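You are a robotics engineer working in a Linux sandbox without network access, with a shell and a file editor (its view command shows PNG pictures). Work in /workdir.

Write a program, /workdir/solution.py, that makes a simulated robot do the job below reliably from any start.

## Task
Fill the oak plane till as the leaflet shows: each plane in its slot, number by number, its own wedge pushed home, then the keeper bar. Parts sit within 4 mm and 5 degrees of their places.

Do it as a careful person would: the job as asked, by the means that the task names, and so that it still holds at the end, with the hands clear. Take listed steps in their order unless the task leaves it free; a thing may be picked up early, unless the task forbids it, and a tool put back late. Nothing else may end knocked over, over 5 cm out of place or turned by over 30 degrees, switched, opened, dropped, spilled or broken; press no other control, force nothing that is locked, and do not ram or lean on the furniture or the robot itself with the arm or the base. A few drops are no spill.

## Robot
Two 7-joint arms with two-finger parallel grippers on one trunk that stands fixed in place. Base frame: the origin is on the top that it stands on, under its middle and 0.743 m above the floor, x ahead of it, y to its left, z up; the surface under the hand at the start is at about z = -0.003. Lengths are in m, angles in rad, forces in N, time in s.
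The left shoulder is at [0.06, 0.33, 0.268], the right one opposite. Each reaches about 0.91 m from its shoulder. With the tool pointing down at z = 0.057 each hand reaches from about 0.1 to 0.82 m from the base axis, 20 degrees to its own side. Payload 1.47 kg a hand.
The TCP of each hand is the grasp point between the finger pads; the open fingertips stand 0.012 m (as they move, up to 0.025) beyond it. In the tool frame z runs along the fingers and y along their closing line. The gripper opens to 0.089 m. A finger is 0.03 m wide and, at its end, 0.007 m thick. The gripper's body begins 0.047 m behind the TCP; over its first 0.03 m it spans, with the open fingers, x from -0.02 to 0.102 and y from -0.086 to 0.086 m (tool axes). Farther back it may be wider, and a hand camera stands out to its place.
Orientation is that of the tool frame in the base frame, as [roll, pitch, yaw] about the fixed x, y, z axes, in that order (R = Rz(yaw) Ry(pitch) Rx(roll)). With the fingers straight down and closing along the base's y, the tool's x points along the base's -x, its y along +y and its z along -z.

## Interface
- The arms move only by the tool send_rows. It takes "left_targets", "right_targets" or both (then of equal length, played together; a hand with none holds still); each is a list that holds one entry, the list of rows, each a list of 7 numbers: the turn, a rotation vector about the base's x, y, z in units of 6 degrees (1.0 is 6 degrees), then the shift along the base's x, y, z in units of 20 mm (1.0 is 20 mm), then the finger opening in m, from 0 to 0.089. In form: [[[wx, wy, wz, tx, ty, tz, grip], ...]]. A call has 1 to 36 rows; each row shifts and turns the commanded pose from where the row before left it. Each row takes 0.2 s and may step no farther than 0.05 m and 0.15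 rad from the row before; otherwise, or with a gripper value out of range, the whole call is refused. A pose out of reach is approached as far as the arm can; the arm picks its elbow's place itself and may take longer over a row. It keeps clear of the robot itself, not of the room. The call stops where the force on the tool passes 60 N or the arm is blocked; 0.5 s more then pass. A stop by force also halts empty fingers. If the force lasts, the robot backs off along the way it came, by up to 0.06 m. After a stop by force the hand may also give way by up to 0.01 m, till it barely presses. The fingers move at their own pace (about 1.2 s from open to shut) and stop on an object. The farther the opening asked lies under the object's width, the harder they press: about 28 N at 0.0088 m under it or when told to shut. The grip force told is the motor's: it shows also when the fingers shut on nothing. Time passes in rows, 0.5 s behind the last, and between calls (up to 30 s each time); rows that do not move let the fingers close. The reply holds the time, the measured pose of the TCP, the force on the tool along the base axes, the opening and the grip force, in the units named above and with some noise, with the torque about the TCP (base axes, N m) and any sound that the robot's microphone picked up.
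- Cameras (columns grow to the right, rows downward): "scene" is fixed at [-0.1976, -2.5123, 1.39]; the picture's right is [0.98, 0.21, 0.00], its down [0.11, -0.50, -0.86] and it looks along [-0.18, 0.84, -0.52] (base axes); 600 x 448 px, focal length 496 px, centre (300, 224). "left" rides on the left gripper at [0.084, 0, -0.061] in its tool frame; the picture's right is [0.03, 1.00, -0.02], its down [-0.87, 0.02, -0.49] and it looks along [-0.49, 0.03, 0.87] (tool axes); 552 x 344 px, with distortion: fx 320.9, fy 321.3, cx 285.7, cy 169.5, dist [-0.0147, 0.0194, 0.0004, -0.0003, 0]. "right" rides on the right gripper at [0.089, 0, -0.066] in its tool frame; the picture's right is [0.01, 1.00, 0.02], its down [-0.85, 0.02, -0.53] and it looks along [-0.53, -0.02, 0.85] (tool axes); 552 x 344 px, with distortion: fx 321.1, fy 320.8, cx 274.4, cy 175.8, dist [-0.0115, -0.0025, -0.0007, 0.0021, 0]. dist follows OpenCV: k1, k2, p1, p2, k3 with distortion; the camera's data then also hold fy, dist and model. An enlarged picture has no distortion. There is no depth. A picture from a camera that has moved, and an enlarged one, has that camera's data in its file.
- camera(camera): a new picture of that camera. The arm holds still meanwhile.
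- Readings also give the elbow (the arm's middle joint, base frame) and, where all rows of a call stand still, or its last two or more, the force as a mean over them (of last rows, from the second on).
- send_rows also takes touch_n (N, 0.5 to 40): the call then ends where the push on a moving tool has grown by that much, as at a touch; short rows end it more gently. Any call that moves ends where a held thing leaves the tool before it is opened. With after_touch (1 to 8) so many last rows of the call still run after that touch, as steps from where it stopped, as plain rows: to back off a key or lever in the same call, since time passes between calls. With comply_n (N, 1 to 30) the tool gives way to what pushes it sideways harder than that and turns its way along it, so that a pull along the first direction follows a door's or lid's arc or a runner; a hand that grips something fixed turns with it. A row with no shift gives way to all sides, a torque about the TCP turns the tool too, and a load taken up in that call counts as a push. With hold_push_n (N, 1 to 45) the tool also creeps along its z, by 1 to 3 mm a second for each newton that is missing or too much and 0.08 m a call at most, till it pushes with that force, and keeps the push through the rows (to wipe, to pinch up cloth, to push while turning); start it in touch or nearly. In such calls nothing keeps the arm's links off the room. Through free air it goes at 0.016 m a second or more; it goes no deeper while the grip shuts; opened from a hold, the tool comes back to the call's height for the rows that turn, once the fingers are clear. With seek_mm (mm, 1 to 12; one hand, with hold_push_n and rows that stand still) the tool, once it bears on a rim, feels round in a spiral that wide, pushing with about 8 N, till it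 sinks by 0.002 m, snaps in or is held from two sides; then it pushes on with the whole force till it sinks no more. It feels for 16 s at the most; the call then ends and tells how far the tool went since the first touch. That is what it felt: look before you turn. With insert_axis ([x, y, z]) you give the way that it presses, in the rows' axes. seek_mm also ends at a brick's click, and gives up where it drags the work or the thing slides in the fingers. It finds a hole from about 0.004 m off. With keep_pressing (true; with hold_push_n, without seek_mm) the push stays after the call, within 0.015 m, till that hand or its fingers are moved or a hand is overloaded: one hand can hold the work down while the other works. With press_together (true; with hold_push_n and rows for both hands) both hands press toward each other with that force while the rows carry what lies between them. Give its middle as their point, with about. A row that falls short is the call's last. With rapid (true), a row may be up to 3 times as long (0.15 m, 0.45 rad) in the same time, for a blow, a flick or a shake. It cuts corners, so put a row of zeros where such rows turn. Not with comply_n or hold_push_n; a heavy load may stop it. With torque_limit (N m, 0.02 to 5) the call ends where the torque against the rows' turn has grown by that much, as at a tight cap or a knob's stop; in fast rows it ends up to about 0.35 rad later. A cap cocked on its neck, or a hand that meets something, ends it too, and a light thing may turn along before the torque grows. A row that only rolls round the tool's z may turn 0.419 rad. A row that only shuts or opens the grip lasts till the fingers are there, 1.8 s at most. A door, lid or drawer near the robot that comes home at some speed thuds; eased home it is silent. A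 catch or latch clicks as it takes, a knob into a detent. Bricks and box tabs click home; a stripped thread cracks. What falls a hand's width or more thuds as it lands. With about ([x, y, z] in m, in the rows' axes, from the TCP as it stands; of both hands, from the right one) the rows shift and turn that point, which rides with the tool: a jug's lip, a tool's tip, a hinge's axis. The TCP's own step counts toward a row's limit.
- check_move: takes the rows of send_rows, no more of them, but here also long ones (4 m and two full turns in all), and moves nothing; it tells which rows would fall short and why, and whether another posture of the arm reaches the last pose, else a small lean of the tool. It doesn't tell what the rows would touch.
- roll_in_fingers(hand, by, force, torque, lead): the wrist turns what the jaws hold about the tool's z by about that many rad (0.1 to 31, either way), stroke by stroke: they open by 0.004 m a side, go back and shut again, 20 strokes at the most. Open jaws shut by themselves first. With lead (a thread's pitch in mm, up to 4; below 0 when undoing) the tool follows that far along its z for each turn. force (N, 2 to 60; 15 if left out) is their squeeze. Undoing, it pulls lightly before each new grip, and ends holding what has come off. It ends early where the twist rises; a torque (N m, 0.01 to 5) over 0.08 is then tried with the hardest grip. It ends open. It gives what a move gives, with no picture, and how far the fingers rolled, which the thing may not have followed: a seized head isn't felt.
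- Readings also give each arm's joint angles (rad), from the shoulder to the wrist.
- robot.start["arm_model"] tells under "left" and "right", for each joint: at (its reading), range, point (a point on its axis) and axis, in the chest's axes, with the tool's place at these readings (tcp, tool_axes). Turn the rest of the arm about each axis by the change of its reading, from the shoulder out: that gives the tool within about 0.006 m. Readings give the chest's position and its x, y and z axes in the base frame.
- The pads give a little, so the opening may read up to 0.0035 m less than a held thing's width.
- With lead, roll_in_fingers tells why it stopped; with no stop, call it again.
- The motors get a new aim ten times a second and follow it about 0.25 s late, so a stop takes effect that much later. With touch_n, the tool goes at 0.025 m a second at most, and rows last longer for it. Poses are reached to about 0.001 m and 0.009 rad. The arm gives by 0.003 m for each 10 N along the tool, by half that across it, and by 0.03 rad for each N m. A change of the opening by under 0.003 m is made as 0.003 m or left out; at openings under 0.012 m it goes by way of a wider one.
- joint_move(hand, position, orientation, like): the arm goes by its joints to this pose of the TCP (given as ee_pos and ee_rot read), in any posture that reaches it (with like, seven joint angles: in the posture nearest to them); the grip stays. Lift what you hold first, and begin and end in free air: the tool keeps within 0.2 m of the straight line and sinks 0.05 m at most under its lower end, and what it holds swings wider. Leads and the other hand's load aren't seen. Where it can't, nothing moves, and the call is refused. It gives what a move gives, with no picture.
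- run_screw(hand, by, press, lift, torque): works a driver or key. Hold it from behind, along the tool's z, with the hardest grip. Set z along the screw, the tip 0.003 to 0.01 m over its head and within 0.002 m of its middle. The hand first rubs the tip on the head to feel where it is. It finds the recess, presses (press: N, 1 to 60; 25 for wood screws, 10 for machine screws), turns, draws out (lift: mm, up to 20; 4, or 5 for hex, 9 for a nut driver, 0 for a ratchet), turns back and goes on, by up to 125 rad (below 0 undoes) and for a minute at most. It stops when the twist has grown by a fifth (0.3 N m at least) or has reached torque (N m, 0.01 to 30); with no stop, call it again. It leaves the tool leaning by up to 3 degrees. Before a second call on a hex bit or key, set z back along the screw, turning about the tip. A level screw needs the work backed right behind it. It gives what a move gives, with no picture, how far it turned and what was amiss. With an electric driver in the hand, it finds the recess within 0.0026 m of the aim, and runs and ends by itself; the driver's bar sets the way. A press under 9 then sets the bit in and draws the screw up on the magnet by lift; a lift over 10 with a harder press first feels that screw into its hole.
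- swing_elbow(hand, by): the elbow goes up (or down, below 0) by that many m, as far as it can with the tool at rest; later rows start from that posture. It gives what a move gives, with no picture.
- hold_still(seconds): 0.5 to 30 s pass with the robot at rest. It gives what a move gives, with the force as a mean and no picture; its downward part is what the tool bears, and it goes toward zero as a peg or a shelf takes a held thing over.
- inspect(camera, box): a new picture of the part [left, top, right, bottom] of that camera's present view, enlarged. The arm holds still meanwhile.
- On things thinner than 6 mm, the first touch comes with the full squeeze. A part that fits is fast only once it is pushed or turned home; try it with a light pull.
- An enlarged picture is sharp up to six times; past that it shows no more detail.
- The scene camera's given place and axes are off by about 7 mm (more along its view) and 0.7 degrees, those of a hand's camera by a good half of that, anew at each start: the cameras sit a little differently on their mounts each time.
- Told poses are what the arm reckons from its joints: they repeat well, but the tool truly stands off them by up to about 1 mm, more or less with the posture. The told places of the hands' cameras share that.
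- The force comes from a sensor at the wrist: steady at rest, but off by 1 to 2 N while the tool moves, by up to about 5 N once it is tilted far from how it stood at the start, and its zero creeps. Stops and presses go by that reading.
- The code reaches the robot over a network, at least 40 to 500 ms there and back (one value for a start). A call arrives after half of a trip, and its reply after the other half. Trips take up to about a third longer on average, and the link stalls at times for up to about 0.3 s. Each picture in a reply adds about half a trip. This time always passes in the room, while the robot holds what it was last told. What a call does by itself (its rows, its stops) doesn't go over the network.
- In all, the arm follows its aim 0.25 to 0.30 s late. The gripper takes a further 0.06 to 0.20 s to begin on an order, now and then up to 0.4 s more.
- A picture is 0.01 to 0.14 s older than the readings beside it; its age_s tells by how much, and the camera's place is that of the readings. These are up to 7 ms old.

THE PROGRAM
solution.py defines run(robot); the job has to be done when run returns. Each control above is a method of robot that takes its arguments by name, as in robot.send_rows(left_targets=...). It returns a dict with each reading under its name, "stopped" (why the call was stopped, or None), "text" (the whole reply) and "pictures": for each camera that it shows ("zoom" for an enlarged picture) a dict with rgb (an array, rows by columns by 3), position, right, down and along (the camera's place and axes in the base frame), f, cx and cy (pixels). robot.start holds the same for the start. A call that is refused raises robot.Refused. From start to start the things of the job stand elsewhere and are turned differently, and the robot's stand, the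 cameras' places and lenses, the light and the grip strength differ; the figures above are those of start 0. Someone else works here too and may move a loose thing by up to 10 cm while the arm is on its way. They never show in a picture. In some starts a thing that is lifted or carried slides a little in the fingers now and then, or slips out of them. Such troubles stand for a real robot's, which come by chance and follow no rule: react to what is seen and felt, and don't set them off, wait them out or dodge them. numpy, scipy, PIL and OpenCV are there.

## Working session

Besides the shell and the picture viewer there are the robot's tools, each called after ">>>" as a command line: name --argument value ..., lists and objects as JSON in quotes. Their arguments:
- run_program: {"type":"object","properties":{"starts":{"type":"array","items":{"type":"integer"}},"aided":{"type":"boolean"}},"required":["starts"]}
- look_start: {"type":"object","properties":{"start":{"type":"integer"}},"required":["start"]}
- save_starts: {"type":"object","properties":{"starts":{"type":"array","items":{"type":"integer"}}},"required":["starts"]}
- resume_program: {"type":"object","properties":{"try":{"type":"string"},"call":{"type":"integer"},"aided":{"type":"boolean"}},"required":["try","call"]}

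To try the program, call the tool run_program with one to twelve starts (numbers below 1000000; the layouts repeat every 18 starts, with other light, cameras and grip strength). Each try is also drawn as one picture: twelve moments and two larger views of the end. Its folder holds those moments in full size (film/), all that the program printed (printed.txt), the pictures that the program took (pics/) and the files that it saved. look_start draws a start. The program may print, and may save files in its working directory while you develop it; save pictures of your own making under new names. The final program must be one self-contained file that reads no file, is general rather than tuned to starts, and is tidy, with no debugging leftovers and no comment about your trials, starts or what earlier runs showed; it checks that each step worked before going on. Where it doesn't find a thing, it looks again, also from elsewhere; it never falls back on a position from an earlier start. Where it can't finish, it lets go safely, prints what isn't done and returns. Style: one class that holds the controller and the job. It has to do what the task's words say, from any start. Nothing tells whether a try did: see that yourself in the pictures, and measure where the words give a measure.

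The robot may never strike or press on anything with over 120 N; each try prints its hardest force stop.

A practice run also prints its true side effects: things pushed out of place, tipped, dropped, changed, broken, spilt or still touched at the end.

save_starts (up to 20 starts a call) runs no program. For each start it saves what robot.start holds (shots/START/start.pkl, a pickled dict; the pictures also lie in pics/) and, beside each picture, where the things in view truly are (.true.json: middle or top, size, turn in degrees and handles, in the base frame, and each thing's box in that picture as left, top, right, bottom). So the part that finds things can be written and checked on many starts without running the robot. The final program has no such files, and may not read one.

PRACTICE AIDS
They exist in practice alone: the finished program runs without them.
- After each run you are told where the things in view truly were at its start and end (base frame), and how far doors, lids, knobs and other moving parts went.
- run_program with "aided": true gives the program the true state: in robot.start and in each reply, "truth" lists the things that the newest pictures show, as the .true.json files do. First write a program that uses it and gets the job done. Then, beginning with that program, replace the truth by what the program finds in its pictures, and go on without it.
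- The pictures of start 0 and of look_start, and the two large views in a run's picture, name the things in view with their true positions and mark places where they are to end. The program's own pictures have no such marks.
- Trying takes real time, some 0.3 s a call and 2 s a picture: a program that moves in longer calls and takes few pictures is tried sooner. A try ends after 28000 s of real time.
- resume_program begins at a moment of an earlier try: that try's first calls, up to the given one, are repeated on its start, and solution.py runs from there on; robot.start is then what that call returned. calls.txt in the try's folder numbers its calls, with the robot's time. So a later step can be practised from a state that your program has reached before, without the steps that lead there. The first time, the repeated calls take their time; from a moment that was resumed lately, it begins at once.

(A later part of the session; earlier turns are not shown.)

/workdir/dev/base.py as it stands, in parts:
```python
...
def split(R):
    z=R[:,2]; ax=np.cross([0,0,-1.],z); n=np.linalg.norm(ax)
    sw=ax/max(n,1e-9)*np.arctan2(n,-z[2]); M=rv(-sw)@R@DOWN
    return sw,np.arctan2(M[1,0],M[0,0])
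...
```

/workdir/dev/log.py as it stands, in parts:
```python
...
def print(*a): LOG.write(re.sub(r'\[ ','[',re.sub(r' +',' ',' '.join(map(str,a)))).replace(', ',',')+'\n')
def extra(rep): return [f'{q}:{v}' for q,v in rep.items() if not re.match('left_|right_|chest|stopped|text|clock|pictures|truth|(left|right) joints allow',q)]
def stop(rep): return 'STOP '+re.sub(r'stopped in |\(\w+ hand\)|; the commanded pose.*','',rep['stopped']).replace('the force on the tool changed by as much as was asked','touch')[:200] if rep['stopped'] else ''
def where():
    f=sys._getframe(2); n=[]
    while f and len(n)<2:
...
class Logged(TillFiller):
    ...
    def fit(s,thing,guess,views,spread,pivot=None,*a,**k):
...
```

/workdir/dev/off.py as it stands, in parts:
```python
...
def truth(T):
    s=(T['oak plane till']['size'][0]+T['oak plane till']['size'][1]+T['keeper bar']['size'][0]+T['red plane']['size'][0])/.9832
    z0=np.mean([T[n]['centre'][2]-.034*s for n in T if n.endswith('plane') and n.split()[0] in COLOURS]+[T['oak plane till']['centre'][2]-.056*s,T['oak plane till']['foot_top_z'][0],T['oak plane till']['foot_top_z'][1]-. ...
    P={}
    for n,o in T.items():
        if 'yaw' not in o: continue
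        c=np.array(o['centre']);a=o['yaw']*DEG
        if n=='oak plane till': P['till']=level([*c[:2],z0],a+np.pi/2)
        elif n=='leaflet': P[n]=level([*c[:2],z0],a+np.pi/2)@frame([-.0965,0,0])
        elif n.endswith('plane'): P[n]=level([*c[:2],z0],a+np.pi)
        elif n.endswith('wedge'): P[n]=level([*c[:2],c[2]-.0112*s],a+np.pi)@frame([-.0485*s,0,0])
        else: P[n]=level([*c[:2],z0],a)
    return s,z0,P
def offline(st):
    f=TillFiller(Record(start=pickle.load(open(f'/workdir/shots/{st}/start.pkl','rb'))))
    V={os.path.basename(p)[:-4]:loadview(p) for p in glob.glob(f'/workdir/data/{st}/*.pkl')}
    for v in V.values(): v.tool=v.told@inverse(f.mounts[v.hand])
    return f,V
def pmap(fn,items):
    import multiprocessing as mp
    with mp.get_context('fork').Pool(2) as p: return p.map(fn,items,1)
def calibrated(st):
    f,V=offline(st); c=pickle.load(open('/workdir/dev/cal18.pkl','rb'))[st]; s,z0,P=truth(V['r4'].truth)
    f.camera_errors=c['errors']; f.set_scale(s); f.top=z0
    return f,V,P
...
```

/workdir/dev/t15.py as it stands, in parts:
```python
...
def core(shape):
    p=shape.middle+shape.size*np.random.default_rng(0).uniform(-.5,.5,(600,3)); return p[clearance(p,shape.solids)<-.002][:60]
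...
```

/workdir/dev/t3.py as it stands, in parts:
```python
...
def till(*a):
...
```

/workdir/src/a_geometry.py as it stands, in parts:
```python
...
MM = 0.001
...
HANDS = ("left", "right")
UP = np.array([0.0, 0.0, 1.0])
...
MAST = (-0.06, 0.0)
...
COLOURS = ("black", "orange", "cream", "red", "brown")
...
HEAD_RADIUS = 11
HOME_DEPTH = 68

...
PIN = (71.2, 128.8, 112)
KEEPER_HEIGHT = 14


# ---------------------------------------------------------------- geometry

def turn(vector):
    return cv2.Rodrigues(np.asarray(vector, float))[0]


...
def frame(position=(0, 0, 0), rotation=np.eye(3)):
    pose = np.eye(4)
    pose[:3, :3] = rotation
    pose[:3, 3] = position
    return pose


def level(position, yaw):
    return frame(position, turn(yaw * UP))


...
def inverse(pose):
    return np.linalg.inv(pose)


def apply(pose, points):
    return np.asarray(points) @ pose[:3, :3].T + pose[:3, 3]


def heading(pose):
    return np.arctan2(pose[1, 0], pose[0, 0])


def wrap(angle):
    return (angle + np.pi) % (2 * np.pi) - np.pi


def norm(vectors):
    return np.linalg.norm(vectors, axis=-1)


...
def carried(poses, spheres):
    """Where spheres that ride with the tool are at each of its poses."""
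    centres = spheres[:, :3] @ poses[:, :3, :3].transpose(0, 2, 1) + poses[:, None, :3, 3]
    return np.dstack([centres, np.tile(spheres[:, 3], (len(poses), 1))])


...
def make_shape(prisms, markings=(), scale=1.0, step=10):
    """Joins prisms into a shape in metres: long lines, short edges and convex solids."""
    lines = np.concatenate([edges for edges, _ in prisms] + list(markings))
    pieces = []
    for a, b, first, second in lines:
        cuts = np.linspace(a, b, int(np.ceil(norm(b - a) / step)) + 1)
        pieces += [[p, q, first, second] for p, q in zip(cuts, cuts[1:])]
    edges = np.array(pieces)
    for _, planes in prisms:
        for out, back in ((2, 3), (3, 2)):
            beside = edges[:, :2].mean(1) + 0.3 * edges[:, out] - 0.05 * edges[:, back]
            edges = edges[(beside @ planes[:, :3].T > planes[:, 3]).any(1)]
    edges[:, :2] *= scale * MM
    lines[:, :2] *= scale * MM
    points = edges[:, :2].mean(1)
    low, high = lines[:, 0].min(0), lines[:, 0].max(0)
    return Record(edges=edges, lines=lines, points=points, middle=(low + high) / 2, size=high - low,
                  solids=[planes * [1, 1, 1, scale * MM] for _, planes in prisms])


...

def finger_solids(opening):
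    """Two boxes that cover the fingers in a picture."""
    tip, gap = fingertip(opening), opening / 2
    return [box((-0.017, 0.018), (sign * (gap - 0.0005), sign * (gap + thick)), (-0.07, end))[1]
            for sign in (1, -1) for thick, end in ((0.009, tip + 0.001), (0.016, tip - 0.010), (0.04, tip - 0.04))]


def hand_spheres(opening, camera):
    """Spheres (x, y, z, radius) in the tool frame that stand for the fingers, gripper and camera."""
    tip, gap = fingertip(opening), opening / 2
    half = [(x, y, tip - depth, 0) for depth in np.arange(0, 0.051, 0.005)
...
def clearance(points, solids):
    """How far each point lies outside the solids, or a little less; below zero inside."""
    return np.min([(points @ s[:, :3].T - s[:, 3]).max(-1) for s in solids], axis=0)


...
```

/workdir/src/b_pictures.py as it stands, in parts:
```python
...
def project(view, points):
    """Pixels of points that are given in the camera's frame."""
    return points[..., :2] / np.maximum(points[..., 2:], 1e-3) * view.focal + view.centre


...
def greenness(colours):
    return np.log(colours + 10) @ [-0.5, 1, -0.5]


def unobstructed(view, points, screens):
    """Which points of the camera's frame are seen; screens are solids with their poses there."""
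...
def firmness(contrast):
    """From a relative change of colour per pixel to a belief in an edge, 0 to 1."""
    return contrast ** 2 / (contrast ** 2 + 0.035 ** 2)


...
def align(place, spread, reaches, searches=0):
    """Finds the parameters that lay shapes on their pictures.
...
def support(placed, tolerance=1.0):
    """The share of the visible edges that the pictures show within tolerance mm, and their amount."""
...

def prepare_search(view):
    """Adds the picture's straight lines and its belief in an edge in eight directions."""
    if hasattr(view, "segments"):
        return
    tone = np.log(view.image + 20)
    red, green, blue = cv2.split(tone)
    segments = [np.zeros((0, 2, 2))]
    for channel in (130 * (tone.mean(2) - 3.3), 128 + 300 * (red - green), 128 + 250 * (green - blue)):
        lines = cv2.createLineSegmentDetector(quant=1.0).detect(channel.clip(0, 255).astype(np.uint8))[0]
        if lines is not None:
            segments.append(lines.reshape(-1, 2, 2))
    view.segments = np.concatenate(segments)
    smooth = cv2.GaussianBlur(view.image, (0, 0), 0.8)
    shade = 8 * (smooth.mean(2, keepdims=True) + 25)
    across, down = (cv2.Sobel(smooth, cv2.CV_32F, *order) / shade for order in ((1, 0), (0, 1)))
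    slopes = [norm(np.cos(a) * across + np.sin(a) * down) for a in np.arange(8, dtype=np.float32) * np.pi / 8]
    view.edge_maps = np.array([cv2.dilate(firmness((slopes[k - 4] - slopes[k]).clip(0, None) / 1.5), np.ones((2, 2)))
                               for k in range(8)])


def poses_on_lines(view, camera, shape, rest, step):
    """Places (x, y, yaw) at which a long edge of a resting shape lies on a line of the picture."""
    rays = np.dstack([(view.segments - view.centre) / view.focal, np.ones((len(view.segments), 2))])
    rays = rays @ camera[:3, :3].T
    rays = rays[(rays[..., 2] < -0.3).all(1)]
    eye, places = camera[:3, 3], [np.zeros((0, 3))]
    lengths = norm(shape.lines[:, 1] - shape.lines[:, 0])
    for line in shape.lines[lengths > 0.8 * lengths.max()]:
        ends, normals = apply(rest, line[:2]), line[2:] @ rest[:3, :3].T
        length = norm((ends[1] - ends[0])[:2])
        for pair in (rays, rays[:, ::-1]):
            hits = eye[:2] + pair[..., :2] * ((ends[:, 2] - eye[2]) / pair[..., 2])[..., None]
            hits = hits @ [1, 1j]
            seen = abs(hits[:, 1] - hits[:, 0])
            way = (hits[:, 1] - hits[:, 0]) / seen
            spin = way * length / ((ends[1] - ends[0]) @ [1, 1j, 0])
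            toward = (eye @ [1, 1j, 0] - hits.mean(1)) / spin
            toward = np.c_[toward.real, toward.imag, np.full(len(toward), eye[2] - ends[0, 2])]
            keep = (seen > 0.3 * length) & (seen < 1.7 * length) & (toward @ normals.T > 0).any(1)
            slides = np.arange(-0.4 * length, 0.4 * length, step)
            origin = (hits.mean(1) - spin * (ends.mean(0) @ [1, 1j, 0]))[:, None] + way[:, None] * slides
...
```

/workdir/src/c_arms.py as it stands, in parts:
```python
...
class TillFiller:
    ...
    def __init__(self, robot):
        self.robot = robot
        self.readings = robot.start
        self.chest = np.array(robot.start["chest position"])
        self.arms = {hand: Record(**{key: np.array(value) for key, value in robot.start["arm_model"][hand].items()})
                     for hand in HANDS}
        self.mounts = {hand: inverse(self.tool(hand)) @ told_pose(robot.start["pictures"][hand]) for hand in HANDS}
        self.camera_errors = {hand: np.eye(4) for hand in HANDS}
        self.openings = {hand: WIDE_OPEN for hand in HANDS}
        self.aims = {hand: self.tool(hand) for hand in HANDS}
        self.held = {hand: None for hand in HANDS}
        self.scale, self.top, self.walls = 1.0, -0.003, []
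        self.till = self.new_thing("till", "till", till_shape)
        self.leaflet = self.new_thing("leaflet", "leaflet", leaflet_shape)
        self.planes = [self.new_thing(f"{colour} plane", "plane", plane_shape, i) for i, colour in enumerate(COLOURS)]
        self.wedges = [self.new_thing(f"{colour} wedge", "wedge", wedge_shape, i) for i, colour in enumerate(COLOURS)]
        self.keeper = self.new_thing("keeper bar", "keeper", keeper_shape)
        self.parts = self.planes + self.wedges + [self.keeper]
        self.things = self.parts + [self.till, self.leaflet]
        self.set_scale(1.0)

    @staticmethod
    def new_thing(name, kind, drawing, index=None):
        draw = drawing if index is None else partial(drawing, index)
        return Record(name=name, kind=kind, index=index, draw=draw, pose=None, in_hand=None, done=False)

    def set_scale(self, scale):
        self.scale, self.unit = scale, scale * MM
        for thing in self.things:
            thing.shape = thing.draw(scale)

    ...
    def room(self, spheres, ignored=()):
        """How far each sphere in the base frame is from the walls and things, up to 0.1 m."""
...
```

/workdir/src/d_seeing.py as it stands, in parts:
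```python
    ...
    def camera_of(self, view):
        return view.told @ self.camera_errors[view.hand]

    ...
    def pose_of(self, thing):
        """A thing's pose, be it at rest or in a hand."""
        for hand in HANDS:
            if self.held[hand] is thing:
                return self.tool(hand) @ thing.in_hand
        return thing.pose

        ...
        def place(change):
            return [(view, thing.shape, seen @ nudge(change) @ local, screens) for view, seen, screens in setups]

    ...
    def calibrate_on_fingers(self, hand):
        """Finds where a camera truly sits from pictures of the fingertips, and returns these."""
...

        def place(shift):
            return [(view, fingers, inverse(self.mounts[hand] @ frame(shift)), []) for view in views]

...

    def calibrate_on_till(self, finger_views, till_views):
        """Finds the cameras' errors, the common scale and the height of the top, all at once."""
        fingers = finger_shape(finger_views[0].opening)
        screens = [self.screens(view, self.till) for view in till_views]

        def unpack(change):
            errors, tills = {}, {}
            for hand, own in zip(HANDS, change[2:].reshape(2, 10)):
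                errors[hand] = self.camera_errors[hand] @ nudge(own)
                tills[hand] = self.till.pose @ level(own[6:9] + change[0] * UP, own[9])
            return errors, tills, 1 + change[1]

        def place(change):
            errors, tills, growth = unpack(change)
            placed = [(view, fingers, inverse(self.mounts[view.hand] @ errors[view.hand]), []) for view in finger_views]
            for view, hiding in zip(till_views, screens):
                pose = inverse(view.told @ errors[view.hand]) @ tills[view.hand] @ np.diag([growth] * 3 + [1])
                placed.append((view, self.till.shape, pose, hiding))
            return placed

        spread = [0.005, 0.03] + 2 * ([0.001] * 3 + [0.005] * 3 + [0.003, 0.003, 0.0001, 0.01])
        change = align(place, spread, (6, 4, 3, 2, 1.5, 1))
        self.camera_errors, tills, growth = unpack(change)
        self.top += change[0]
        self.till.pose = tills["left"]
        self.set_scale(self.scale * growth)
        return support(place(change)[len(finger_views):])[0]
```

View /tmp/b.png

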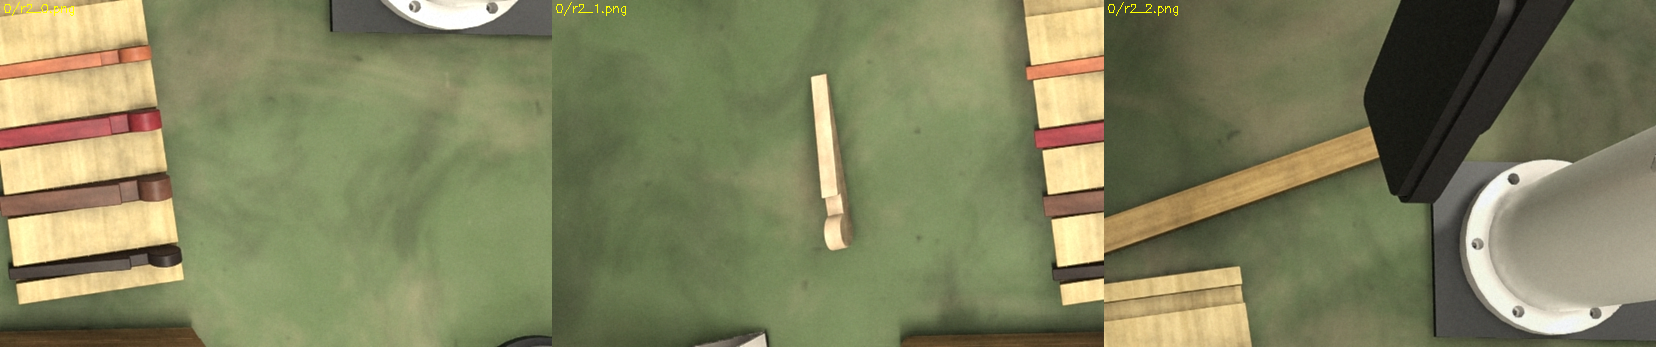

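```bash
cd /workdir && python3 - <<'EOF'
import re
p='src/b_pictures.py'; s=open(p).read()
s=s[:s.index('def prepare_search')]
s+='''def prepare_search(view):
    """Adds the picture's straight lines, its edges in eight directions and its tint against the mat."""
    tone = np.log(view.image + 20)
    red, green, blue = cv2.split(tone)
    segments = [np.zeros((0, 2, 2))]
    for channel in (130 * (tone.mean(2) - 3.7), 128 + 300 * (red - green), 128 + 250 * (green - blue)):
        lines = cv2.createLineSegmentDetector(quant=1.0).detect(channel.clip(0, 255).astype(np.uint8))[0]
        if lines is not None:
            segments.append(lines.reshape(-1, 2, 2))
    view.segments = np.concatenate(segments)
    smooth = cv2.GaussianBlur(view.image, (0, 0), 0.8)
    shade = 8 * (smooth.mean(2, keepdims=True) + 25)
    across, down = (cv2.Sobel(smooth, cv2.CV_32F, *order) / shade for order in ((1, 0), (0, 1)))
    slopes = [norm(np.cos(a) * across + np.sin(a) * down) for a in np.arange(8, dtype=np.float32) * np.pi / 8]
    view.edge_maps = np.array([cv2.dilate(firmness((slopes[k - 4] - slopes[k]).clip(0, None)), np.ones((3, 3)))
                               for k in range(8)])
    tint = np.log(view.image + 5) @ np.array([[1, -1, 0], [0, 1, -1], [1 / 3] * 3], np.float32).T
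    green = greenness(view.image)
    view.tint = tint - np.median(tint[green >= min(0.6 * np.percentile(green, 97), green.max())], axis=0)
    return view


def rays_of_lines(view, camera):
    """The directions, in the base frame, to both ends of the picture's straight lines."""
    rays = np.dstack([(view.segments - view.centre) / view.focal, np.ones((len(view.segments), 2))])
    rays = rays @ camera[:3, :3].T
    return rays[(rays[..., 2] < -0.3).all(1)]


def poses_on_lines(view, camera, shape, rest, step):
    """Poses, resting like rest, in which a long edge of the shape lies on a line of the picture."""
    rays, eye, places = rays_of_lines(view, camera), camera[:3, 3], [np.zeros((0, 3))]
    lengths = norm(shape.lines[:, 1] - shape.lines[:, 0])
    for line in shape.lines[lengths > 0.8 * lengths.max()]:
        ends, normals = apply(rest, line[:2]), line[2:] @ rest[:3, :3].T
        length = norm((ends[1] - ends[0])[:2])
        for pair in (rays, rays[:, ::-1]):
            hits = eye[:2] + pair[..., :2] * ((ends[:, 2] - eye[2]) / pair[..., 2])[..., None]
            hits = hits @ [1, 1j]
            seen = abs(hits[:, 1] - hits[:, 0])
            way = (hits[:, 1] - hits[:, 0]) / seen
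            spin = way * length / ((ends[1] - ends[0]) @ [1, 1j, 0])
            toward = (eye @ [1, 1j, 0] - hits.mean(1)) / spin
            toward = np.c_[toward.real, toward.imag, np.full(len(toward), eye[2] - ends[0, 2])]
            keep = (seen > 0.3 * length) & (seen < 1.7 * length) & (toward @ normals.T > 0).any(1)
            slides = np.arange(-0.4 * length, 0.4 * length, step)
            origin = (hits.mean(1) - spin * (ends.mean(0) @ [1, 1j, 0]))[:, None] + way[:, None] * slides
            keep = keep[:, None] & (abs(slides) < abs(length - seen)[:, None] / 2 + 2 * step)
            places.append(np.c_[origin[keep].real, origin[keep].imag, np.angle(spin)[keep.nonzero()[0]]])
    places = np.vstack(places)
    places = places[np.unique(np.rint(places / (step / 2, step / 2, 0.02)), axis=0, return_index=True)[1]]
    poses = np.tile(np.eye(4), (len(places), 1, 1))
    poses[:, 0, 0] = poses[:, 1, 1] = np.cos(places[:, 2])
    poses[:, 1, 0], poses[:, 0, 1] = np.sin(places[:, 2]), -np.sin(places[:, 2])
    poses[:, :2, 3] = places[:, :2]
    return poses @ rest


def pixels_at(view, poses, points):
    """The pixels of a shape's points for each of many poses in the camera's frame."""
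    poses, points = poses.astype(np.float32), points.astype(np.float32)
    return project(view, points @ poses[:, :3, :3].transpose(0, 2, 1) + poses[:, None, :3, 3])


def cells(view, pixels):
    column, row = np.moveaxis((pixels + 0.5).clip(0, np.array(view.image.shape[1::-1], np.float32) - 1), -1, 0)
    return row.astype(int), column.astype(int)


def tint_votes(view, poses, thing):
    """For each pose how many points of the thing show in its colour, and how many are in view."""
    likeness = np.exp(-(((view.tint - thing.tint[0]) / thing.tint[1]) ** 2).sum(2) / 8)
    cell = cells(view, pixels_at(view, poses, thing.shape.core))
    return np.array([(likeness[cell] * view.free[cell]).sum(1), view.free[cell].sum(1)])


def edge_votes(view, poses, thing):
    """For each pose how many edges of the thing show in the picture, and how many should."""
    edges = thing.shape.edges[(thing.shape.edges[:, 2] * thing.shape.edges[:, 3]).sum(1) < 0.9]
    edges = edges[np.random.default_rng(0).permutation(len(edges))[:120]]
    first, second = (pixels_at(view, poses, edges[:, k]) for k in (0, 1))
    run, cell = second - first, cells(view, (first + second) / 2)
    direction = np.rint(np.arctan2(run[..., 1], run[..., 0]) * 8 / np.pi).astype(int) % 8
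    eyes = -np.einsum("nji,nj->ni", poses[:, :3, :3], poses[:, :3, 3])
    front = [eyes @ edges[:, k].T > (edges[:, 0] * edges[:, k]).sum(1) for k in (2, 3)]
    weights = (front[0] | front[1]) * view.free[cell] * np.minimum(np.hypot(run[..., 0], run[..., 1]), 6) / 6
    return np.array([(view.edge_maps[(direction, *cell)] * weights).sum(1), weights.sum(1)])
'''
open(p,'w').write(s)

p='src/a_geometry.py'; s=open(p).read()
s=s.replace('''    return Record(edges=edges, lines=lines, points=points, middle=(low + high) / 2, size=high - low,
                  solids=[planes * [1, 1, 1, scale * MM] for _, planes in prisms])''','''    solids = [planes * [1, 1, 1, scale * MM] for _, planes in prisms]
    inside = low + (high - low) * (np.arange(1, 200)[:, None] * [0.8192, 0.6710, 0.5497] % 1)
    return Record(edges=edges, lines=lines, points=points, middle=(low + high) / 2, size=high - low,
                  solids=solids, core=inside[clearance(inside, solids) < -1.5 * MM][:24])''')
s=s.replace('"""Joins prisms into a shape in metres: long lines, short edges and convex solids."""','"""Joins prisms into a shape in metres: long lines, short edges, convex solids and points inside."""')
s=s.replace('HOME_DEPTH = 68','HOME_DEPTH = 62.5')
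s=s.replace('''KEEPER_HEIGHT = 14
''','''KEEPER_HEIGHT = 14

# Colours against the green mat, as logarithms (red / green, green / blue, brightness), and their spread.
TINTS = {"black": ((0.21, -0.11, -0.7), (0.05, 0.08, 0.42)), "orange": ((0.55, 0.26, 0.05), (0.08, 0.17, 0.4)),
         "cream": ((0.24, 0.0, 0.55), (0.05, 0.07, 0.35)), "red": ((0.8, -0.02, -0.1), (0.11, 0.18, 0.3)),
         "brown": ((0.38, 0.01, -0.12), (0.06, 0.1, 0.3)), "oak": ((0.32, 0.08, 0.3), (0.05, 0.08, 0.3)),
         "paper": ((0.16, -0.22, 0.7), (0.06, 0.1, 0.3))}
''')
open(p,'w').write(s)

p='src/c_arms.py'; s=open(p).read()
a=s.index('        self.till = self.new_thing'); b=s.index('        self.parts =')
s=s[:a]+'''        self.till = self.new_thing("oak", "till", till_shape)
        self.leaflet = self.new_thing("paper", "leaflet", leaflet_shape)
        self.planes = [self.new_thing(colour, "plane", plane_shape, i) for i, colour in enumerate(COLOURS)]
        self.wedges = [self.new_thing(colour, "wedge", wedge_shape, i) for i, colour in enumerate(COLOURS)]
        self.keeper = self.new_thing("oak", "keeper", keeper_shape)
'''+s[b:]
a=s.index('    def new_thing'); b=s.index('    def set_scale')
s=s[:a]+'''    def new_thing(colour, kind, drawing, index=None):
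        return Record(name=f"{colour} {kind}", kind=kind, index=index, tint=np.array(TINTS[colour], np.float32),
                      draw=drawing if index is None else partial(drawing, index), pose=None, in_hand=None, done=False)

'''+s[b:]
open(p,'w').write(s)

p='dev/off.py'; s=open(p).read()
s=s.replace("    return s,z0,P\n","    P['oak till']=P['till'];P['paper leaflet']=P.get('leaflet');P['oak keeper']=P['keeper bar']\n    return s,z0,P\n")
open(p,'w').write(s)

p='src/e_finding.py'; s=open(p).read()
s+='''
    def searchable(self, view):
        """Prepares a whole picture for searches; free marks what the fingers leave in view."""
        grid = np.dstack(np.meshgrid(*(np.arange(2, size, 4) for size in view.image.shape[1::-1])))
        points = 0.2 * np.dstack([(grid - view.centre) / view.focal, np.ones(grid.shape[:2])])
        fingers = [(finger_solids(view.opening), inverse(self.camera_of(view)) @ view.tool)]
        free = unobstructed(view, points.reshape(-1, 3), fingers).reshape(grid.shape[:2])
        view.free = cv2.resize(free.astype(np.float32), view.image.shape[1::-1], interpolation=cv2.INTER_NEAREST)
        return prepare_search(view)

    def vote(self, votes, thing, poses, views, doubt):
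        """The share of the votes that each pose gets in all views; doubt counts against little evidence."""
        got, due = sum(votes(view, inverse(self.camera_of(view)) @ poses, thing) for view in views)
        return got / (due + doubt)

    def likely_poses(self, thing, poses, views, count):
        """The few distinct poses, out of many, that agree best with the colours and edges of the views."""
        tints = self.vote(tint_votes, thing, poses, views, 3)
        order = np.argsort(-tints)[:4000]
        poses = poses[order]
        poses = poses[np.argsort(-0.5 * tints[order] - self.vote(edge_votes, thing, poses, views, 15))]
        chosen = []
        while len(poses) and len(chosen) < count:
            chosen.append(poses[0])
            poses = poses[norm((poses - poses[0])[:, :3] @ np.r_[thing.shape.core.T, [np.ones(24)]]).max(1) > 0.06]
        return chosen

    def candidates(self, thing, views, rests, count=5):
        """Fitted poses at which the thing may rest in the views, each with a score."""
        step = max(thing.shape.size) / 40
        poses = np.vstack([poses_on_lines(view, self.camera_of(view), thing.shape, rest, step)
                           for view in views for rest in rests])
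        fits = [self.fit(thing, pose, views, (2, 2, 0.5, 0, 0, 1), reaches=(3, 2, 1.5))
                for pose in self.likely_poses(thing, poses, views, count)]
        for found in fits:
            found.tint = self.vote(tint_votes, thing, found.pose[None], views, 3)[0]
            found.thing, found.score = thing, found.share + 0.5 * found.tint
        return sorted(fits, key=lambda found: -found.score)
'''
open(p,'w').write(s)
EOF
cat > dev/t16.py <<'EOF'
from off import *
def one(st):
    f,V,P=calibrated(st); t0=time.time(); views=[f.searchable(V[n]) for n in('r0','r1','r2','r3','l0','l1','l2','l3') if n in V]
    f.till.pose=P['till']; f.leaflet.pose=P['leaflet']; R=[]
    for t in f.parts:
        rests=[frame([0,0,f.top+h]) for h in((0,.008) if t.kind=='wedge' else (0,))]
        C=f.candidates(t,views,rests); m=t.shape.middle
        err=[(norm(apply(c.pose,m)-apply(P[t.name],m))*1e3,abs(np.degrees(wrap(heading(c.pose)-heading(P[t.name]))))) for c in C]
        ok=[e[0]<6 and (e[1]<3 or t.kind=='keeper') for e in err]
        other=max([c.score for c,e in zip(C,err) if e[0]>25]+[0]); flip=max([c.score for c,e in zip(C,err) if e[0]<25 and e[1]>90]+[0])
        R.append((t.name,ok[0],C[0].share,C[0].tint,C[0].score-other,C[0].score-flip,err[0][0]))
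        if not ok[0]: print(st,t.name,*['%.2f/%.2f:%.0f,%.0f'%(c.share,c.tint,*e) for c,e in zip(C,err)])
    return R,time.time()-t0
O=pmap(one,range(18)); R=sum([o[0] for o in O],[]); print(np.array([o[1] for o in O]).round())
for n in sorted({r[0] for r in R}):
    A=np.array([r[2:] for r in R if r[0]==n and r[1]]); print('%-13s'%n,len(A),'mean',A.mean(0),'min',A.min(0))
EOF
cd dev && time python3 t16.py
```

```text
0 brown plane 0.46/0.79:300,173 0.46/0.74:300,4 0.39/0.79:302,173 0.42/0.74:297,176 0.43/0.71:302,5
0 brown wedge 0.46/0.80:161,8 0.43/0.80:157,174 0.41/0.81:158,8 0.40/0.81:156,174 0.38/0.79:157,8
2 black plane 0.74/0.64:14,1 0.68/0.69:14,179 0.55/0.63:34,180 0.51/0.67:15,180 0.52/0.64:15,0
2 orange plane 0.61/0.64:11,0 0.54/0.62:11,180 0.50/0.61:21,0 0.49/0.61:21,180 0.50/0.57:36,180
2 cream plane 0.74/0.81:13,1 0.67/0.80:13,179 0.60/0.78:25,1 0.58/0.78:10,1 0.57/0.75:25,179
2 red plane 0.51/0.62:11,0 0.49/0.59:12,180 0.43/0.61:13,0 0.41/0.59:21,180 0.43/0.55:21,0
2 brown plane 0.76/0.75:12,1 0.68/0.73:13,179 0.61/0.70:9,1 0.57/0.71:10,179 0.58/0.67:20,179
2 black wedge 0.72/0.64:8,0 0.61/0.68:17,0 0.59/0.65:8,177 0.54/0.65:14,177 0.56/0.57:12,180
2 cream wedge 0.63/0.89:14,1 0.54/0.86:20,2 0.53/0.87:17,180 0.52/0.88:19,1 0.52/0.84:16,178
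4 cream wedge 0.63/0.80:181,180 0.59/0.78:182,0 0.58/0.81:182,180 0.58/0.79:12,179 0.53/0.80:182,0
6 cream wedge 0.58/0.84:14,180 0.56/0.85:13,0 0.57/0.82:166,180 0.61/0.72:166,1 0.53/0.79:12,180
12 cream wedge 0.58/0.74:150,180 0.59/0.70:56,180 0.57/0.72:150,1 0.56/0.71:56,1 0.52/0.73:149,1
14 black wedge 0.57/0.66:9,1 0.45/0.61:9,177 0.43/0.65:18,177 0.45/0.57:16,1 0.43/0.55:15,176
14 cream wedge 0.65/0.83:340,81 0.64/0.84:318,103 0.52/0.86:56,0 0.50/0.85:331,102 0.46/0.84:344,102
16 cream wedge 0.60/0.79:13,0 0.64/0.67:304,21 0.58/0.74:169,21 0.55/0.72:169,161 0.46/0.84:8,2
1 cream wedge 0.46/0.71:368,6 0.38/0.72:371,176 0.36/0.71:368,175 0.21/0.72:368,2 0.18/0.71:369,176
3 black plane 0.51/0.73:16,1 0.47/0.79:16,179 0.40/0.77:21,1 0.41/0.74:24,179 0.37/0.73:26,179
3 orange plane 0.41/0.50:9,0 0.39/0.48:7,180 0.37/0.48:6,0 0.39/0.30:36,1 0.37/0.32:47,180
3 cream plane 0.44/0.48:172,0 0.44/0.49:141,1 0.41/0.51:219,179 0.42/0.48:143,179 0.40/0.49:140,179
3 red plane 0.40/0.51:8,0 0.35/0.53:7,179 0.37/0.41:220,4 0.37/0.41:219,177 0.33/0.43:217,4
3 brown plane 0.55/0.66:342,177 0.44/0.61:188,2 0.39/0.67:249,3 0.42/0.61:180,2 0.36/0.69:247,178
3 black wedge 0.42/0.71:842,134 0.44/0.67:811,46 0.41/0.69:854,134 0.40/0.66:798,46 0.32/0.77:844,144
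3 brown wedge 0.35/0.71:155,177 0.24/0.72:217,180 0.21/0.73:219,180 0.15/0.72:222,3 0.00/0.71:219,180
5 black wedge 0.45/0.70:994,180 0.42/0.68:995,0 0.40/0.67:982,180 0.40/0.66:986,180 0.38/0.66:977,178
5 red wedge 0.58/0.73:99,90 0.50/0.72:99,87 0.48/0.73:99,90 0.51/0.56:99,87 0.50/0.53:99,91
5 brown wedge 0.35/0.83:310,179 0.29/0.83:310,0 0.18/0.83:310,1 0.16/0.83:310,1 0.13/0.83:314,179
7 black wedge 0.49/0.70:401,100 0.50/0.66:406,80 0.49/0.63:393,80 0.35/0.87:547,79 0.39/0.73:450,171
7 cream wedge 0.60/0.72:133,64 0.54/0.78:204,63 0.56/0.74:193,61 0.56/0.72:120,62 0.55/0.71:200,116
7 brown wedge 0.62/0.61:8,0 0.58/0.66:174,170 0.51/0.66:188,9 0.50/0.64:111,169 0.48/0.64:114,10
9 cream wedge 0.61/0.62:11,0 0.57/0.62:15,179 0.52/0.61:16,178 0.53/0.57:173,0 0.49/0.60:174,2
11 brown plane 0.51/0.67:293,177 0.50/0.68:293,3 0.45/0.66:293,177 0.46/0.64:293,3 0.46/0.62:181,3
11 black wedge 0.49/0.65:735,81 0.37/0.63:539,168 0.34/0.67:541,170 0.33/0.63:540,169 0.33/0.58:521,165
11 brown wedge 0.47/0.73:199,163 0.47/0.72:194,17 0.31/0.72:182,14 0.07/0.75:403,108 0.00/0.72:212,162
13 cream wedge 0.76/0.80:8,0 0.65/0.82:8,177 0.64/0.83:11,0 0.61/0.68:11,178 0.50/0.81:19,179
17 brown plane 0.46/0.69:209,173 0.48/0.64:235,6 0.45/0.67:208,6 0.41/0.71:250,174 0.41/0.70:253,6
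17 brown wedge 0.41/0.77:354,1 0.35/0.77:357,180 0.33/0.78:353,0 0.27/0.77:354,179 0.25/0.77:355,1
17 oak keeper 0.82/0.57:11,0 0.54/0.60:497,115 0.54/0.57:497,65 0.40/0.60:484,115 0.36/0.60:485,65
[46. 57. 59. 59. 71. 63. 46. 58. 41. 52. 48. 43. 50. 37. 46. 47. 58. 50.]
black plane   16 mean [0.77 0.61 0.61 0.09 1.45] min [0.62 0.5  0.17 0.03 0.39]
black wedge   12 mean [0.74 0.63 0.72 0.26 1.12] min [0.62 0.52 0.24 0.11 0.4 ]
brown plane   13 mean [0.78 0.65 0.29 0.17 1.47] min [0.7  0.46 0.13 0.04 0.38]
brown wedge   12 mean [0.72 0.69 0.57 0.17 1.43] min [0.6  0.55 0.07 0.07 0.67]
cream plane   16 mean [0.8  0.69 0.61 0.08 1.45] min [0.74 0.45 0.1  0.05 0.21]
cream wedge   8 mean [0.74 0.73 0.15 0.4  1.19] min [0.65 0.58 0.   0.14 0.54]
oak keeper    17 mean [0.82 0.73 0.64 0.14 0.98] min [0.6  0.51 0.05 0.   0.43]
orange plane  16 mean [0.79 0.66 0.78 0.08 1.3 ] min [0.67 0.54 0.18 0.03 0.34]
orange wedge  18 mean [0.72 0.66 0.42 0.12 1.35] min [0.59 0.49 0.01 0.03 0.45]
red plane     16 mean [0.81 0.63 0.8  0.1  1.28] min [0.72 0.44 0.2  0.06 0.22]
red wedge     17 mean [0.74 0.65 0.77 0.18 1.47] min [0.61 0.5  0.14 0.04 0.49]
real	7m48.562s
user	13m48.857s
sys	1m27.736s
```

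```bash
cd /workdir && python3 - <<'EOF'
p='src/d_seeing.py'; s=open(p).read()
a=s.index('        def place(shift):'); b=s.index('    def calibrate_on_till')
s=s[:a]+'''        def place(start, shift=0):
            return [(view, fingers, inverse(self.mounts[hand] @ frame(start + shift)), []) for view in views]

        starts = np.array(list(itertools.product((-6, 0, 6), (-6, 0, 6), (-18, -9, 0, 9, 18)))) * MM
        shifts = [start + align(partial(place, start), [0.003] * 3, (2, 1, 0.6, 0.4), searches=1) for start in starts]
        self.camera_errors[hand] = frame(max(shifts, key=lambda shift: support(place(shift), 0.3)[0]))
        return views

'''+s[b:]
open(p,'w').write(s)

p='src/b_pictures.py'; s=open(p).read()
s=s.replace('''    eyes = -np.einsum("nji,nj->ni", poses[:, :3, :3], poses[:, :3, 3])
''','''    eyes = inverse(poses)[:, :3, 3]
''')
s=s.replace('''    likeness = np.exp(-(((view.tint - thing.tint[0]) / thing.tint[1]) ** 2).sum(2) / 8)
    cell = cells(view, pixels_at(view, poses, thing.shape.core))
    return np.array([(likeness[cell] * view.free[cell]).sum(1), view.free[cell].sum(1)])''','''    cell = cells(view, pixels_at(view, poses, thing.shape.core))
    return np.array([(view.likeness[thing.colour][cell] * view.free[cell]).sum(1), view.free[cell].sum(1)])''')
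s=s.replace('''    view.tint = tint - np.median(tint[green >= min(0.6 * np.percentile(green, 97), green.max())], axis=0)
''','''    tint -= np.median(tint[green >= min(0.6 * np.percentile(green, 97), green.max())], axis=0)
    view.likeness = {colour: np.exp(-(tint - np.float32(middle)) ** 2 @ np.float32(spread) ** -2 / 8)
                     for colour, (middle, spread) in TINTS.items()}
''')
s=s.replace("and its tint against the mat","and its likeness to each colour")
s=s.replace('''    places = places[np.unique(np.rint(places / (step / 2, step / 2, 0.02)), axis=0, return_index=True)[1]]
''','''    places = places[np.unique(np.rint(places / (step / 2, step / 2, 0.02)) @ [1e7, 1e3, 1], return_index=True)[1]]
''')
open(p,'w').write(s)
p='src/c_arms.py'; s=open(p).read()
s=s.replace("tint=np.array(TINTS[colour], np.float32),","colour=colour,")
open(p,'w').write(s)

p='src/e_finding.py'; s=open(p).read()
s=s[:s.index('    def searchable')]
s+='''    def mask(self, view, target):
        """Marks as free the pixels that show neither the fingers nor, roughly, another known thing."""
        view.free = np.ones(view.image.shape[:2], np.float32)
        to_camera = inverse(self.camera_of(view))
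        bodies = [apply(view.tool, edges[:, 0]) for edges, _ in finger_boxes(view.opening)]
        bodies += [apply(self.pose_of(thing), thing.shape.lines[:, 0]) for thing in self.parts + [self.leaflet]
                   if thing is not target and thing.pose is not None]
        for points in bodies:
            outline = cv2.convexHull(project(view, apply(to_camera, points)).clip(-5000, 5000).astype(np.int32))
            cv2.fillConvexPoly(view.free, outline, 0)
        view.free[[0, -1]] = view.free[:, [0, -1]] = 0

    def possible(self, thing, poses):
        """The poses in which a thing is clear of the walls, the robot and the other things."""
        points = carried(poses, np.c_[thing.shape.core[:8], np.zeros(8)])
        columns = [self.arms[hand].point[0, :2] for hand in HANDS] + [MAST]
        clear = (self.room(points, [thing]) > -3 * MM) & (norm(points[..., None, :2] - columns).min(2) > 0.07)
        return poses[(clear & (points[..., 0] > 0)).all(1)]

    def vote(self, votes, thing, poses, views, doubt):
        """The share of the votes that each pose gets in all views; doubt counts against little evidence."""
        got, due = sum(votes(view, inverse(self.camera_of(view)) @ poses, thing) for view in views)
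        return got / (due + doubt)

    def best_voted(self, thing, poses, views, count):
        """The poses that agree best with the colours and edges of the views, best first."""
        tints = self.vote(tint_votes, thing, poses, views, 3)
        poses, tints = poses[tints > 0.25], tints[tints > 0.25]
        return poses[np.argsort(-0.5 * tints - self.vote(edge_votes, thing, poses, views, 15))[:count]]

    def candidates(self, thing, views, rests, count=5):
        """Fitted poses at which the thing may rest in the views, each with a score, best first."""
        step, poses, fits = max(thing.shape.size) / 40, [], []
        for view in views:
            self.mask(view, thing)
            own = np.vstack([poses_on_lines(view, self.camera_of(view), thing.shape, rest, step) for rest in rests])
            poses.append(self.best_voted(thing, self.possible(thing, own), [view], 300))
        poses = self.best_voted(thing, np.vstack(poses), views, 1000)
        while len(poses) and len(fits) < count:
            fits.append(self.rate(thing, poses[0], views))
            poses = poses[norm(carried(poses - poses[0], np.c_[thing.shape.core[:8], np.zeros(8)])).max(1) > 0.012]
        return sorted(fits, key=lambda found: -found.score)

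    def rate(self, thing, guess, views, spread=(2, 2, 0.5, 0, 0, 1)):
        """Fits a thing to the views that show it, and scores the fit by its edges and colour."""
        views = [view for view in views if self.vote(tint_votes, thing, guess[None], [view], 1)[0] > 0]
        found = self.fit(thing, guess, views, spread, reaches=(3, 2, 1.5))
        found.tint = self.vote(tint_votes, thing, found.pose[None], views, 3)[0] if views else 0
        found.thing, found.score = thing, found.share * found.amount / (found.amount + 8) + 0.5 * found.tint
        return found

    def find_till(self, views):
        """Finds the till with a first guess at the common scale, and the leaflet on its stand."""
        ground = frame(self.top * UP)
        sizes = [ground @ np.diag([growth] * 3 + [1]) for growth in np.arange(0.9, 1.12, 0.025) / self.scale]
        found = self.candidates(self.till, views, sizes)
        growth = norm(found[0].pose[:3, 0])
        self.set_scale(self.scale * growth)
        self.till.pose = level([*found[0].pose[:2, 3], self.top], heading(found[0].pose))
        return found
'''
open(p,'w').write(s)
p='src/a_geometry.py'; s=open(p).read()
s=s.replace('''def finger_solids(opening):
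    """Two boxes that cover the fingers in a picture."""''','''def finger_boxes(opening):
    """Boxes that cover the fingers in a picture."""''').replace('''(-0.07, end))[1]
            for sign in (1, -1) for thick, end in ((0.009, tip + 0.001), (0.016, tip - 0.010), (0.04, tip - 0.04))]
''','''(-0.07, end))
            for sign in (1, -1) for thick, end in ((0.009, tip + 0.001), (0.016, tip - 0.010), (0.04, tip - 0.04))]


def finger_solids(opening):
    return [planes for _, planes in finger_boxes(opening)]
''')
open(p,'w').write(s)
EOF
cat > dev/t9.py <<'EOF'
from off import *
def one(st):
    f,V=offline(st); s,z0,P=truth(V['r4'].truth); t=time.time()
    fv=[]
    for h in HANDS:
        it=iter([V[h[0]+'f0'],V[h[0]+'f1']]); f.shoot=lambda *a:next(it); fv+=f.calibrate_on_fingers(h)
    t1=time.time(); views=[prepare_search(V[n]) for n in('r0','r1','l1','l2')]; t2=time.time()
    C=f.find_till(views); t3=time.time()
    msg='%d ds %.1f'%(st,(f.scale/s-1)*100),(f.till.pose-P['till'])[:2,3].round(4)*1e3,'%.1f'%np.degrees(heading(f.till.pose)-heading(P['till'])),np.array([c.score for c in C[:2]])
    sup=f.calibrate_on_till(fv,[V[n] for n in('r0','r1','r4','l1','l2')]); t4=time.time()
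    L=f.candidates(f.leaflet,views+[prepare_search(V['rs'])],[frame(f.top*UP)],3); d=L and inverse(P['leaflet'])@L[0].pose
    print(*msg,'| ds%% %.2f dz %.2f'%((f.scale/s-1)*100,(f.top-z0)*1e3),(f.till.pose-P['till'])[:2,3].round(4)*1e3,'sup %.2f'%sup,'leaf',L and (d[:2,3].round(3)*1e3,round(np.degrees(heading(d))),'%.2f %.2f'%(L[0].share,L[0].tint)),np.diff([t,t1,t2,t3,t4,time.time()]).round(1))
    return dict(errors=f.camera_errors,scale=f.scale,top=f.top,till=f.till.pose)
pickle.dump(pmap(one,range(18)),open('/workdir/dev/cal18.pkl','wb'))
EOF
cd dev && time python3 t9.py | sed 's/array//; s/  */ /g'
```

```text
1 ds -0.5 [-1.1 0.8] 0.2 [0.77 0.73] | ds% -0.49 dz -0.66 [-1.8 2.2] sup 0.50 leaf (([2., 1.]), 0, '0.70 0.48') [ 1.5 0.5 13.4 0.3 0.4]
3 ds 0.1 [ 1.5 -1.6] -0.2 [0.92 0.81] | ds% -0.04 dz -0.84 [-2.9 -1.9] sup 0.48 leaf (([ 443., -542.]), 179, '0.68 0.81') [ 1.4 0.4 17.3 0.3 0.4]
5 ds 1.7 [-2.8 -1.3] -0.3 [0.86 0.82] | ds% -0.09 dz -0.79 [-0.7 -1.4] sup 0.49 leaf (([2., 0.]), 0, '0.79 0.62') [ 1.5 0.4 12. 0.3 0.5]
7 ds -2.0 [-3. 0.5] 0.0 [0.88 0.79] | ds% -0.29 dz -0.36 [-1.3 0.5] sup 0.52 leaf (([2., 1.]), 0, '0.77 0.66') [ 1.6 0.4 14.9 0.3 0.5]
9 ds -1.2 [-2.4 -0.9] -0.5 [0.74 0.69] | ds% -0.24 dz 0.50 [-1.2 -0.4] sup 0.52 leaf (([ 1., -1.]), 0, '0.84 0.48') [1.4 0.4 9.1 0.3 0.4]
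11 ds -1.3 [-0.5 1.1] -0.2 [0.86 0.78] | ds% -0.40 dz 0.06 [-0.4 0.6] sup 0.54 leaf (([1., 2.]), 0, '0.81 0.47') [ 1.4 0.4 12.2 0.3 0.4]
13 ds -0.1 [1.9 2. ] 0.4 [0.8 0.75] | ds% -0.25 dz -0.22 [0.9 0.6] sup 0.50 leaf (([2., 2.]), 0, '0.78 0.48') [ 1.5 0.4 12.5 0.3 0.4]
15 ds -0.9 [-0.2 0.5] 0.7 [0.95 0.73] | ds% -0.35 dz 1.28 [-3.5 -0.8] sup 0.57 leaf (([ 2., -1.]), 0, '0.67 0.62') [ 1.4 0.4 13.7 0.3 0.5]
17 ds -1.2 [0.6 0.3] 0.0 [0.86 0.82] | ds% -0.44 dz 1.08 [-0.7 2.4] sup 0.48 leaf (([2., 1.]), 0, '0.64 0.52') [ 1.3 0.4 15.9 0.2 0.4]
0 ds -0.4 [-0.3 0.4] -0.1 [0.96 0.75] | ds% -0.39 dz 0.22 [-2.3 -0.5] sup 0.60 leaf (([-0., 0.]), 0, '0.67 0.64') [ 1.4 0.5 11.2 0.4 0.4]
2 ds -0.6 [2.2 0.8] 0.2 [1. 0.88] | ds% -0.43 dz -0.01 [0.5 0.6] sup 0.58 leaf (([2., 1.]), 0, '0.74 0.61') [ 1.3 0.4 13.5 0.3 0.4]
4 ds 0.6 [-2.1 -2.1] 0.1 [0.92 0.85] | ds% -0.19 dz -0.13 [-0.2 -0.8] sup 0.51 leaf (([ 2., -1.]), 0, '0.76 0.62') [ 1.3 0.4 15.6 0.3 0.5]
6 ds 0.6 [-2.4 0.2] -0.2 [0.87 0.71] | ds% -0.57 dz 0.77 [-0.8 1. ] sup 0.58 leaf (([0., 1.]), 0, '0.73 0.56') [1.5 0.4 8.8 0.3 0.4]
8 ds 0.5 [0.3 0.7] 0.3 [0.88 0.82] | ds% -0.24 dz -0.02 [0.6 0.2] sup 0.60 leaf (([3., 0.]), 0, '0.86 0.51') [ 1.4 0.5 12.2 0.3 0.4]
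10 ds -0.2 [1.3 0.3] 0.4 [0.91 0.75] | ds% -0.30 dz 0.39 [ 0.3 -0. ] sup 0.63 leaf (([ 2., -0.]), 0, '0.84 0.49') [1.4 0.4 7.5 0.3 0.4]
12 ds -1.2 [ 0.1 -1.4] 0.5 [0.88 0.77] | ds% -0.50 dz 0.20 [ 0.5 -0.3] sup 0.62 leaf (([ 2., -1.]), 0, '0.81 0.61') [ 1.4 0.4 12.8 0.2 0.4]
14 ds 0.6 [ 1.4 -0.6] 0.6 [0.96 0.79] | ds% 0.05 dz -0.89 [ 1.6 -0. ] sup 0.58 leaf (([4., 0.]), 0, '0.69 0.63') [ 1.3 0.4 10.5 0.3 0.4]
16 ds -0.9 [-1.2 -3.2] 0.1 [0.9 0.78] | ds% -0.45 dz 1.30 [-2.2 -1.3] sup 0.52 leaf (([-2., -0.]), 0, '0.71 0.45') [ 1.4 0.4 13.8 0.2 0.4]
real	2m25.603s
user	3m52.986s
sys	0m35.777s
```

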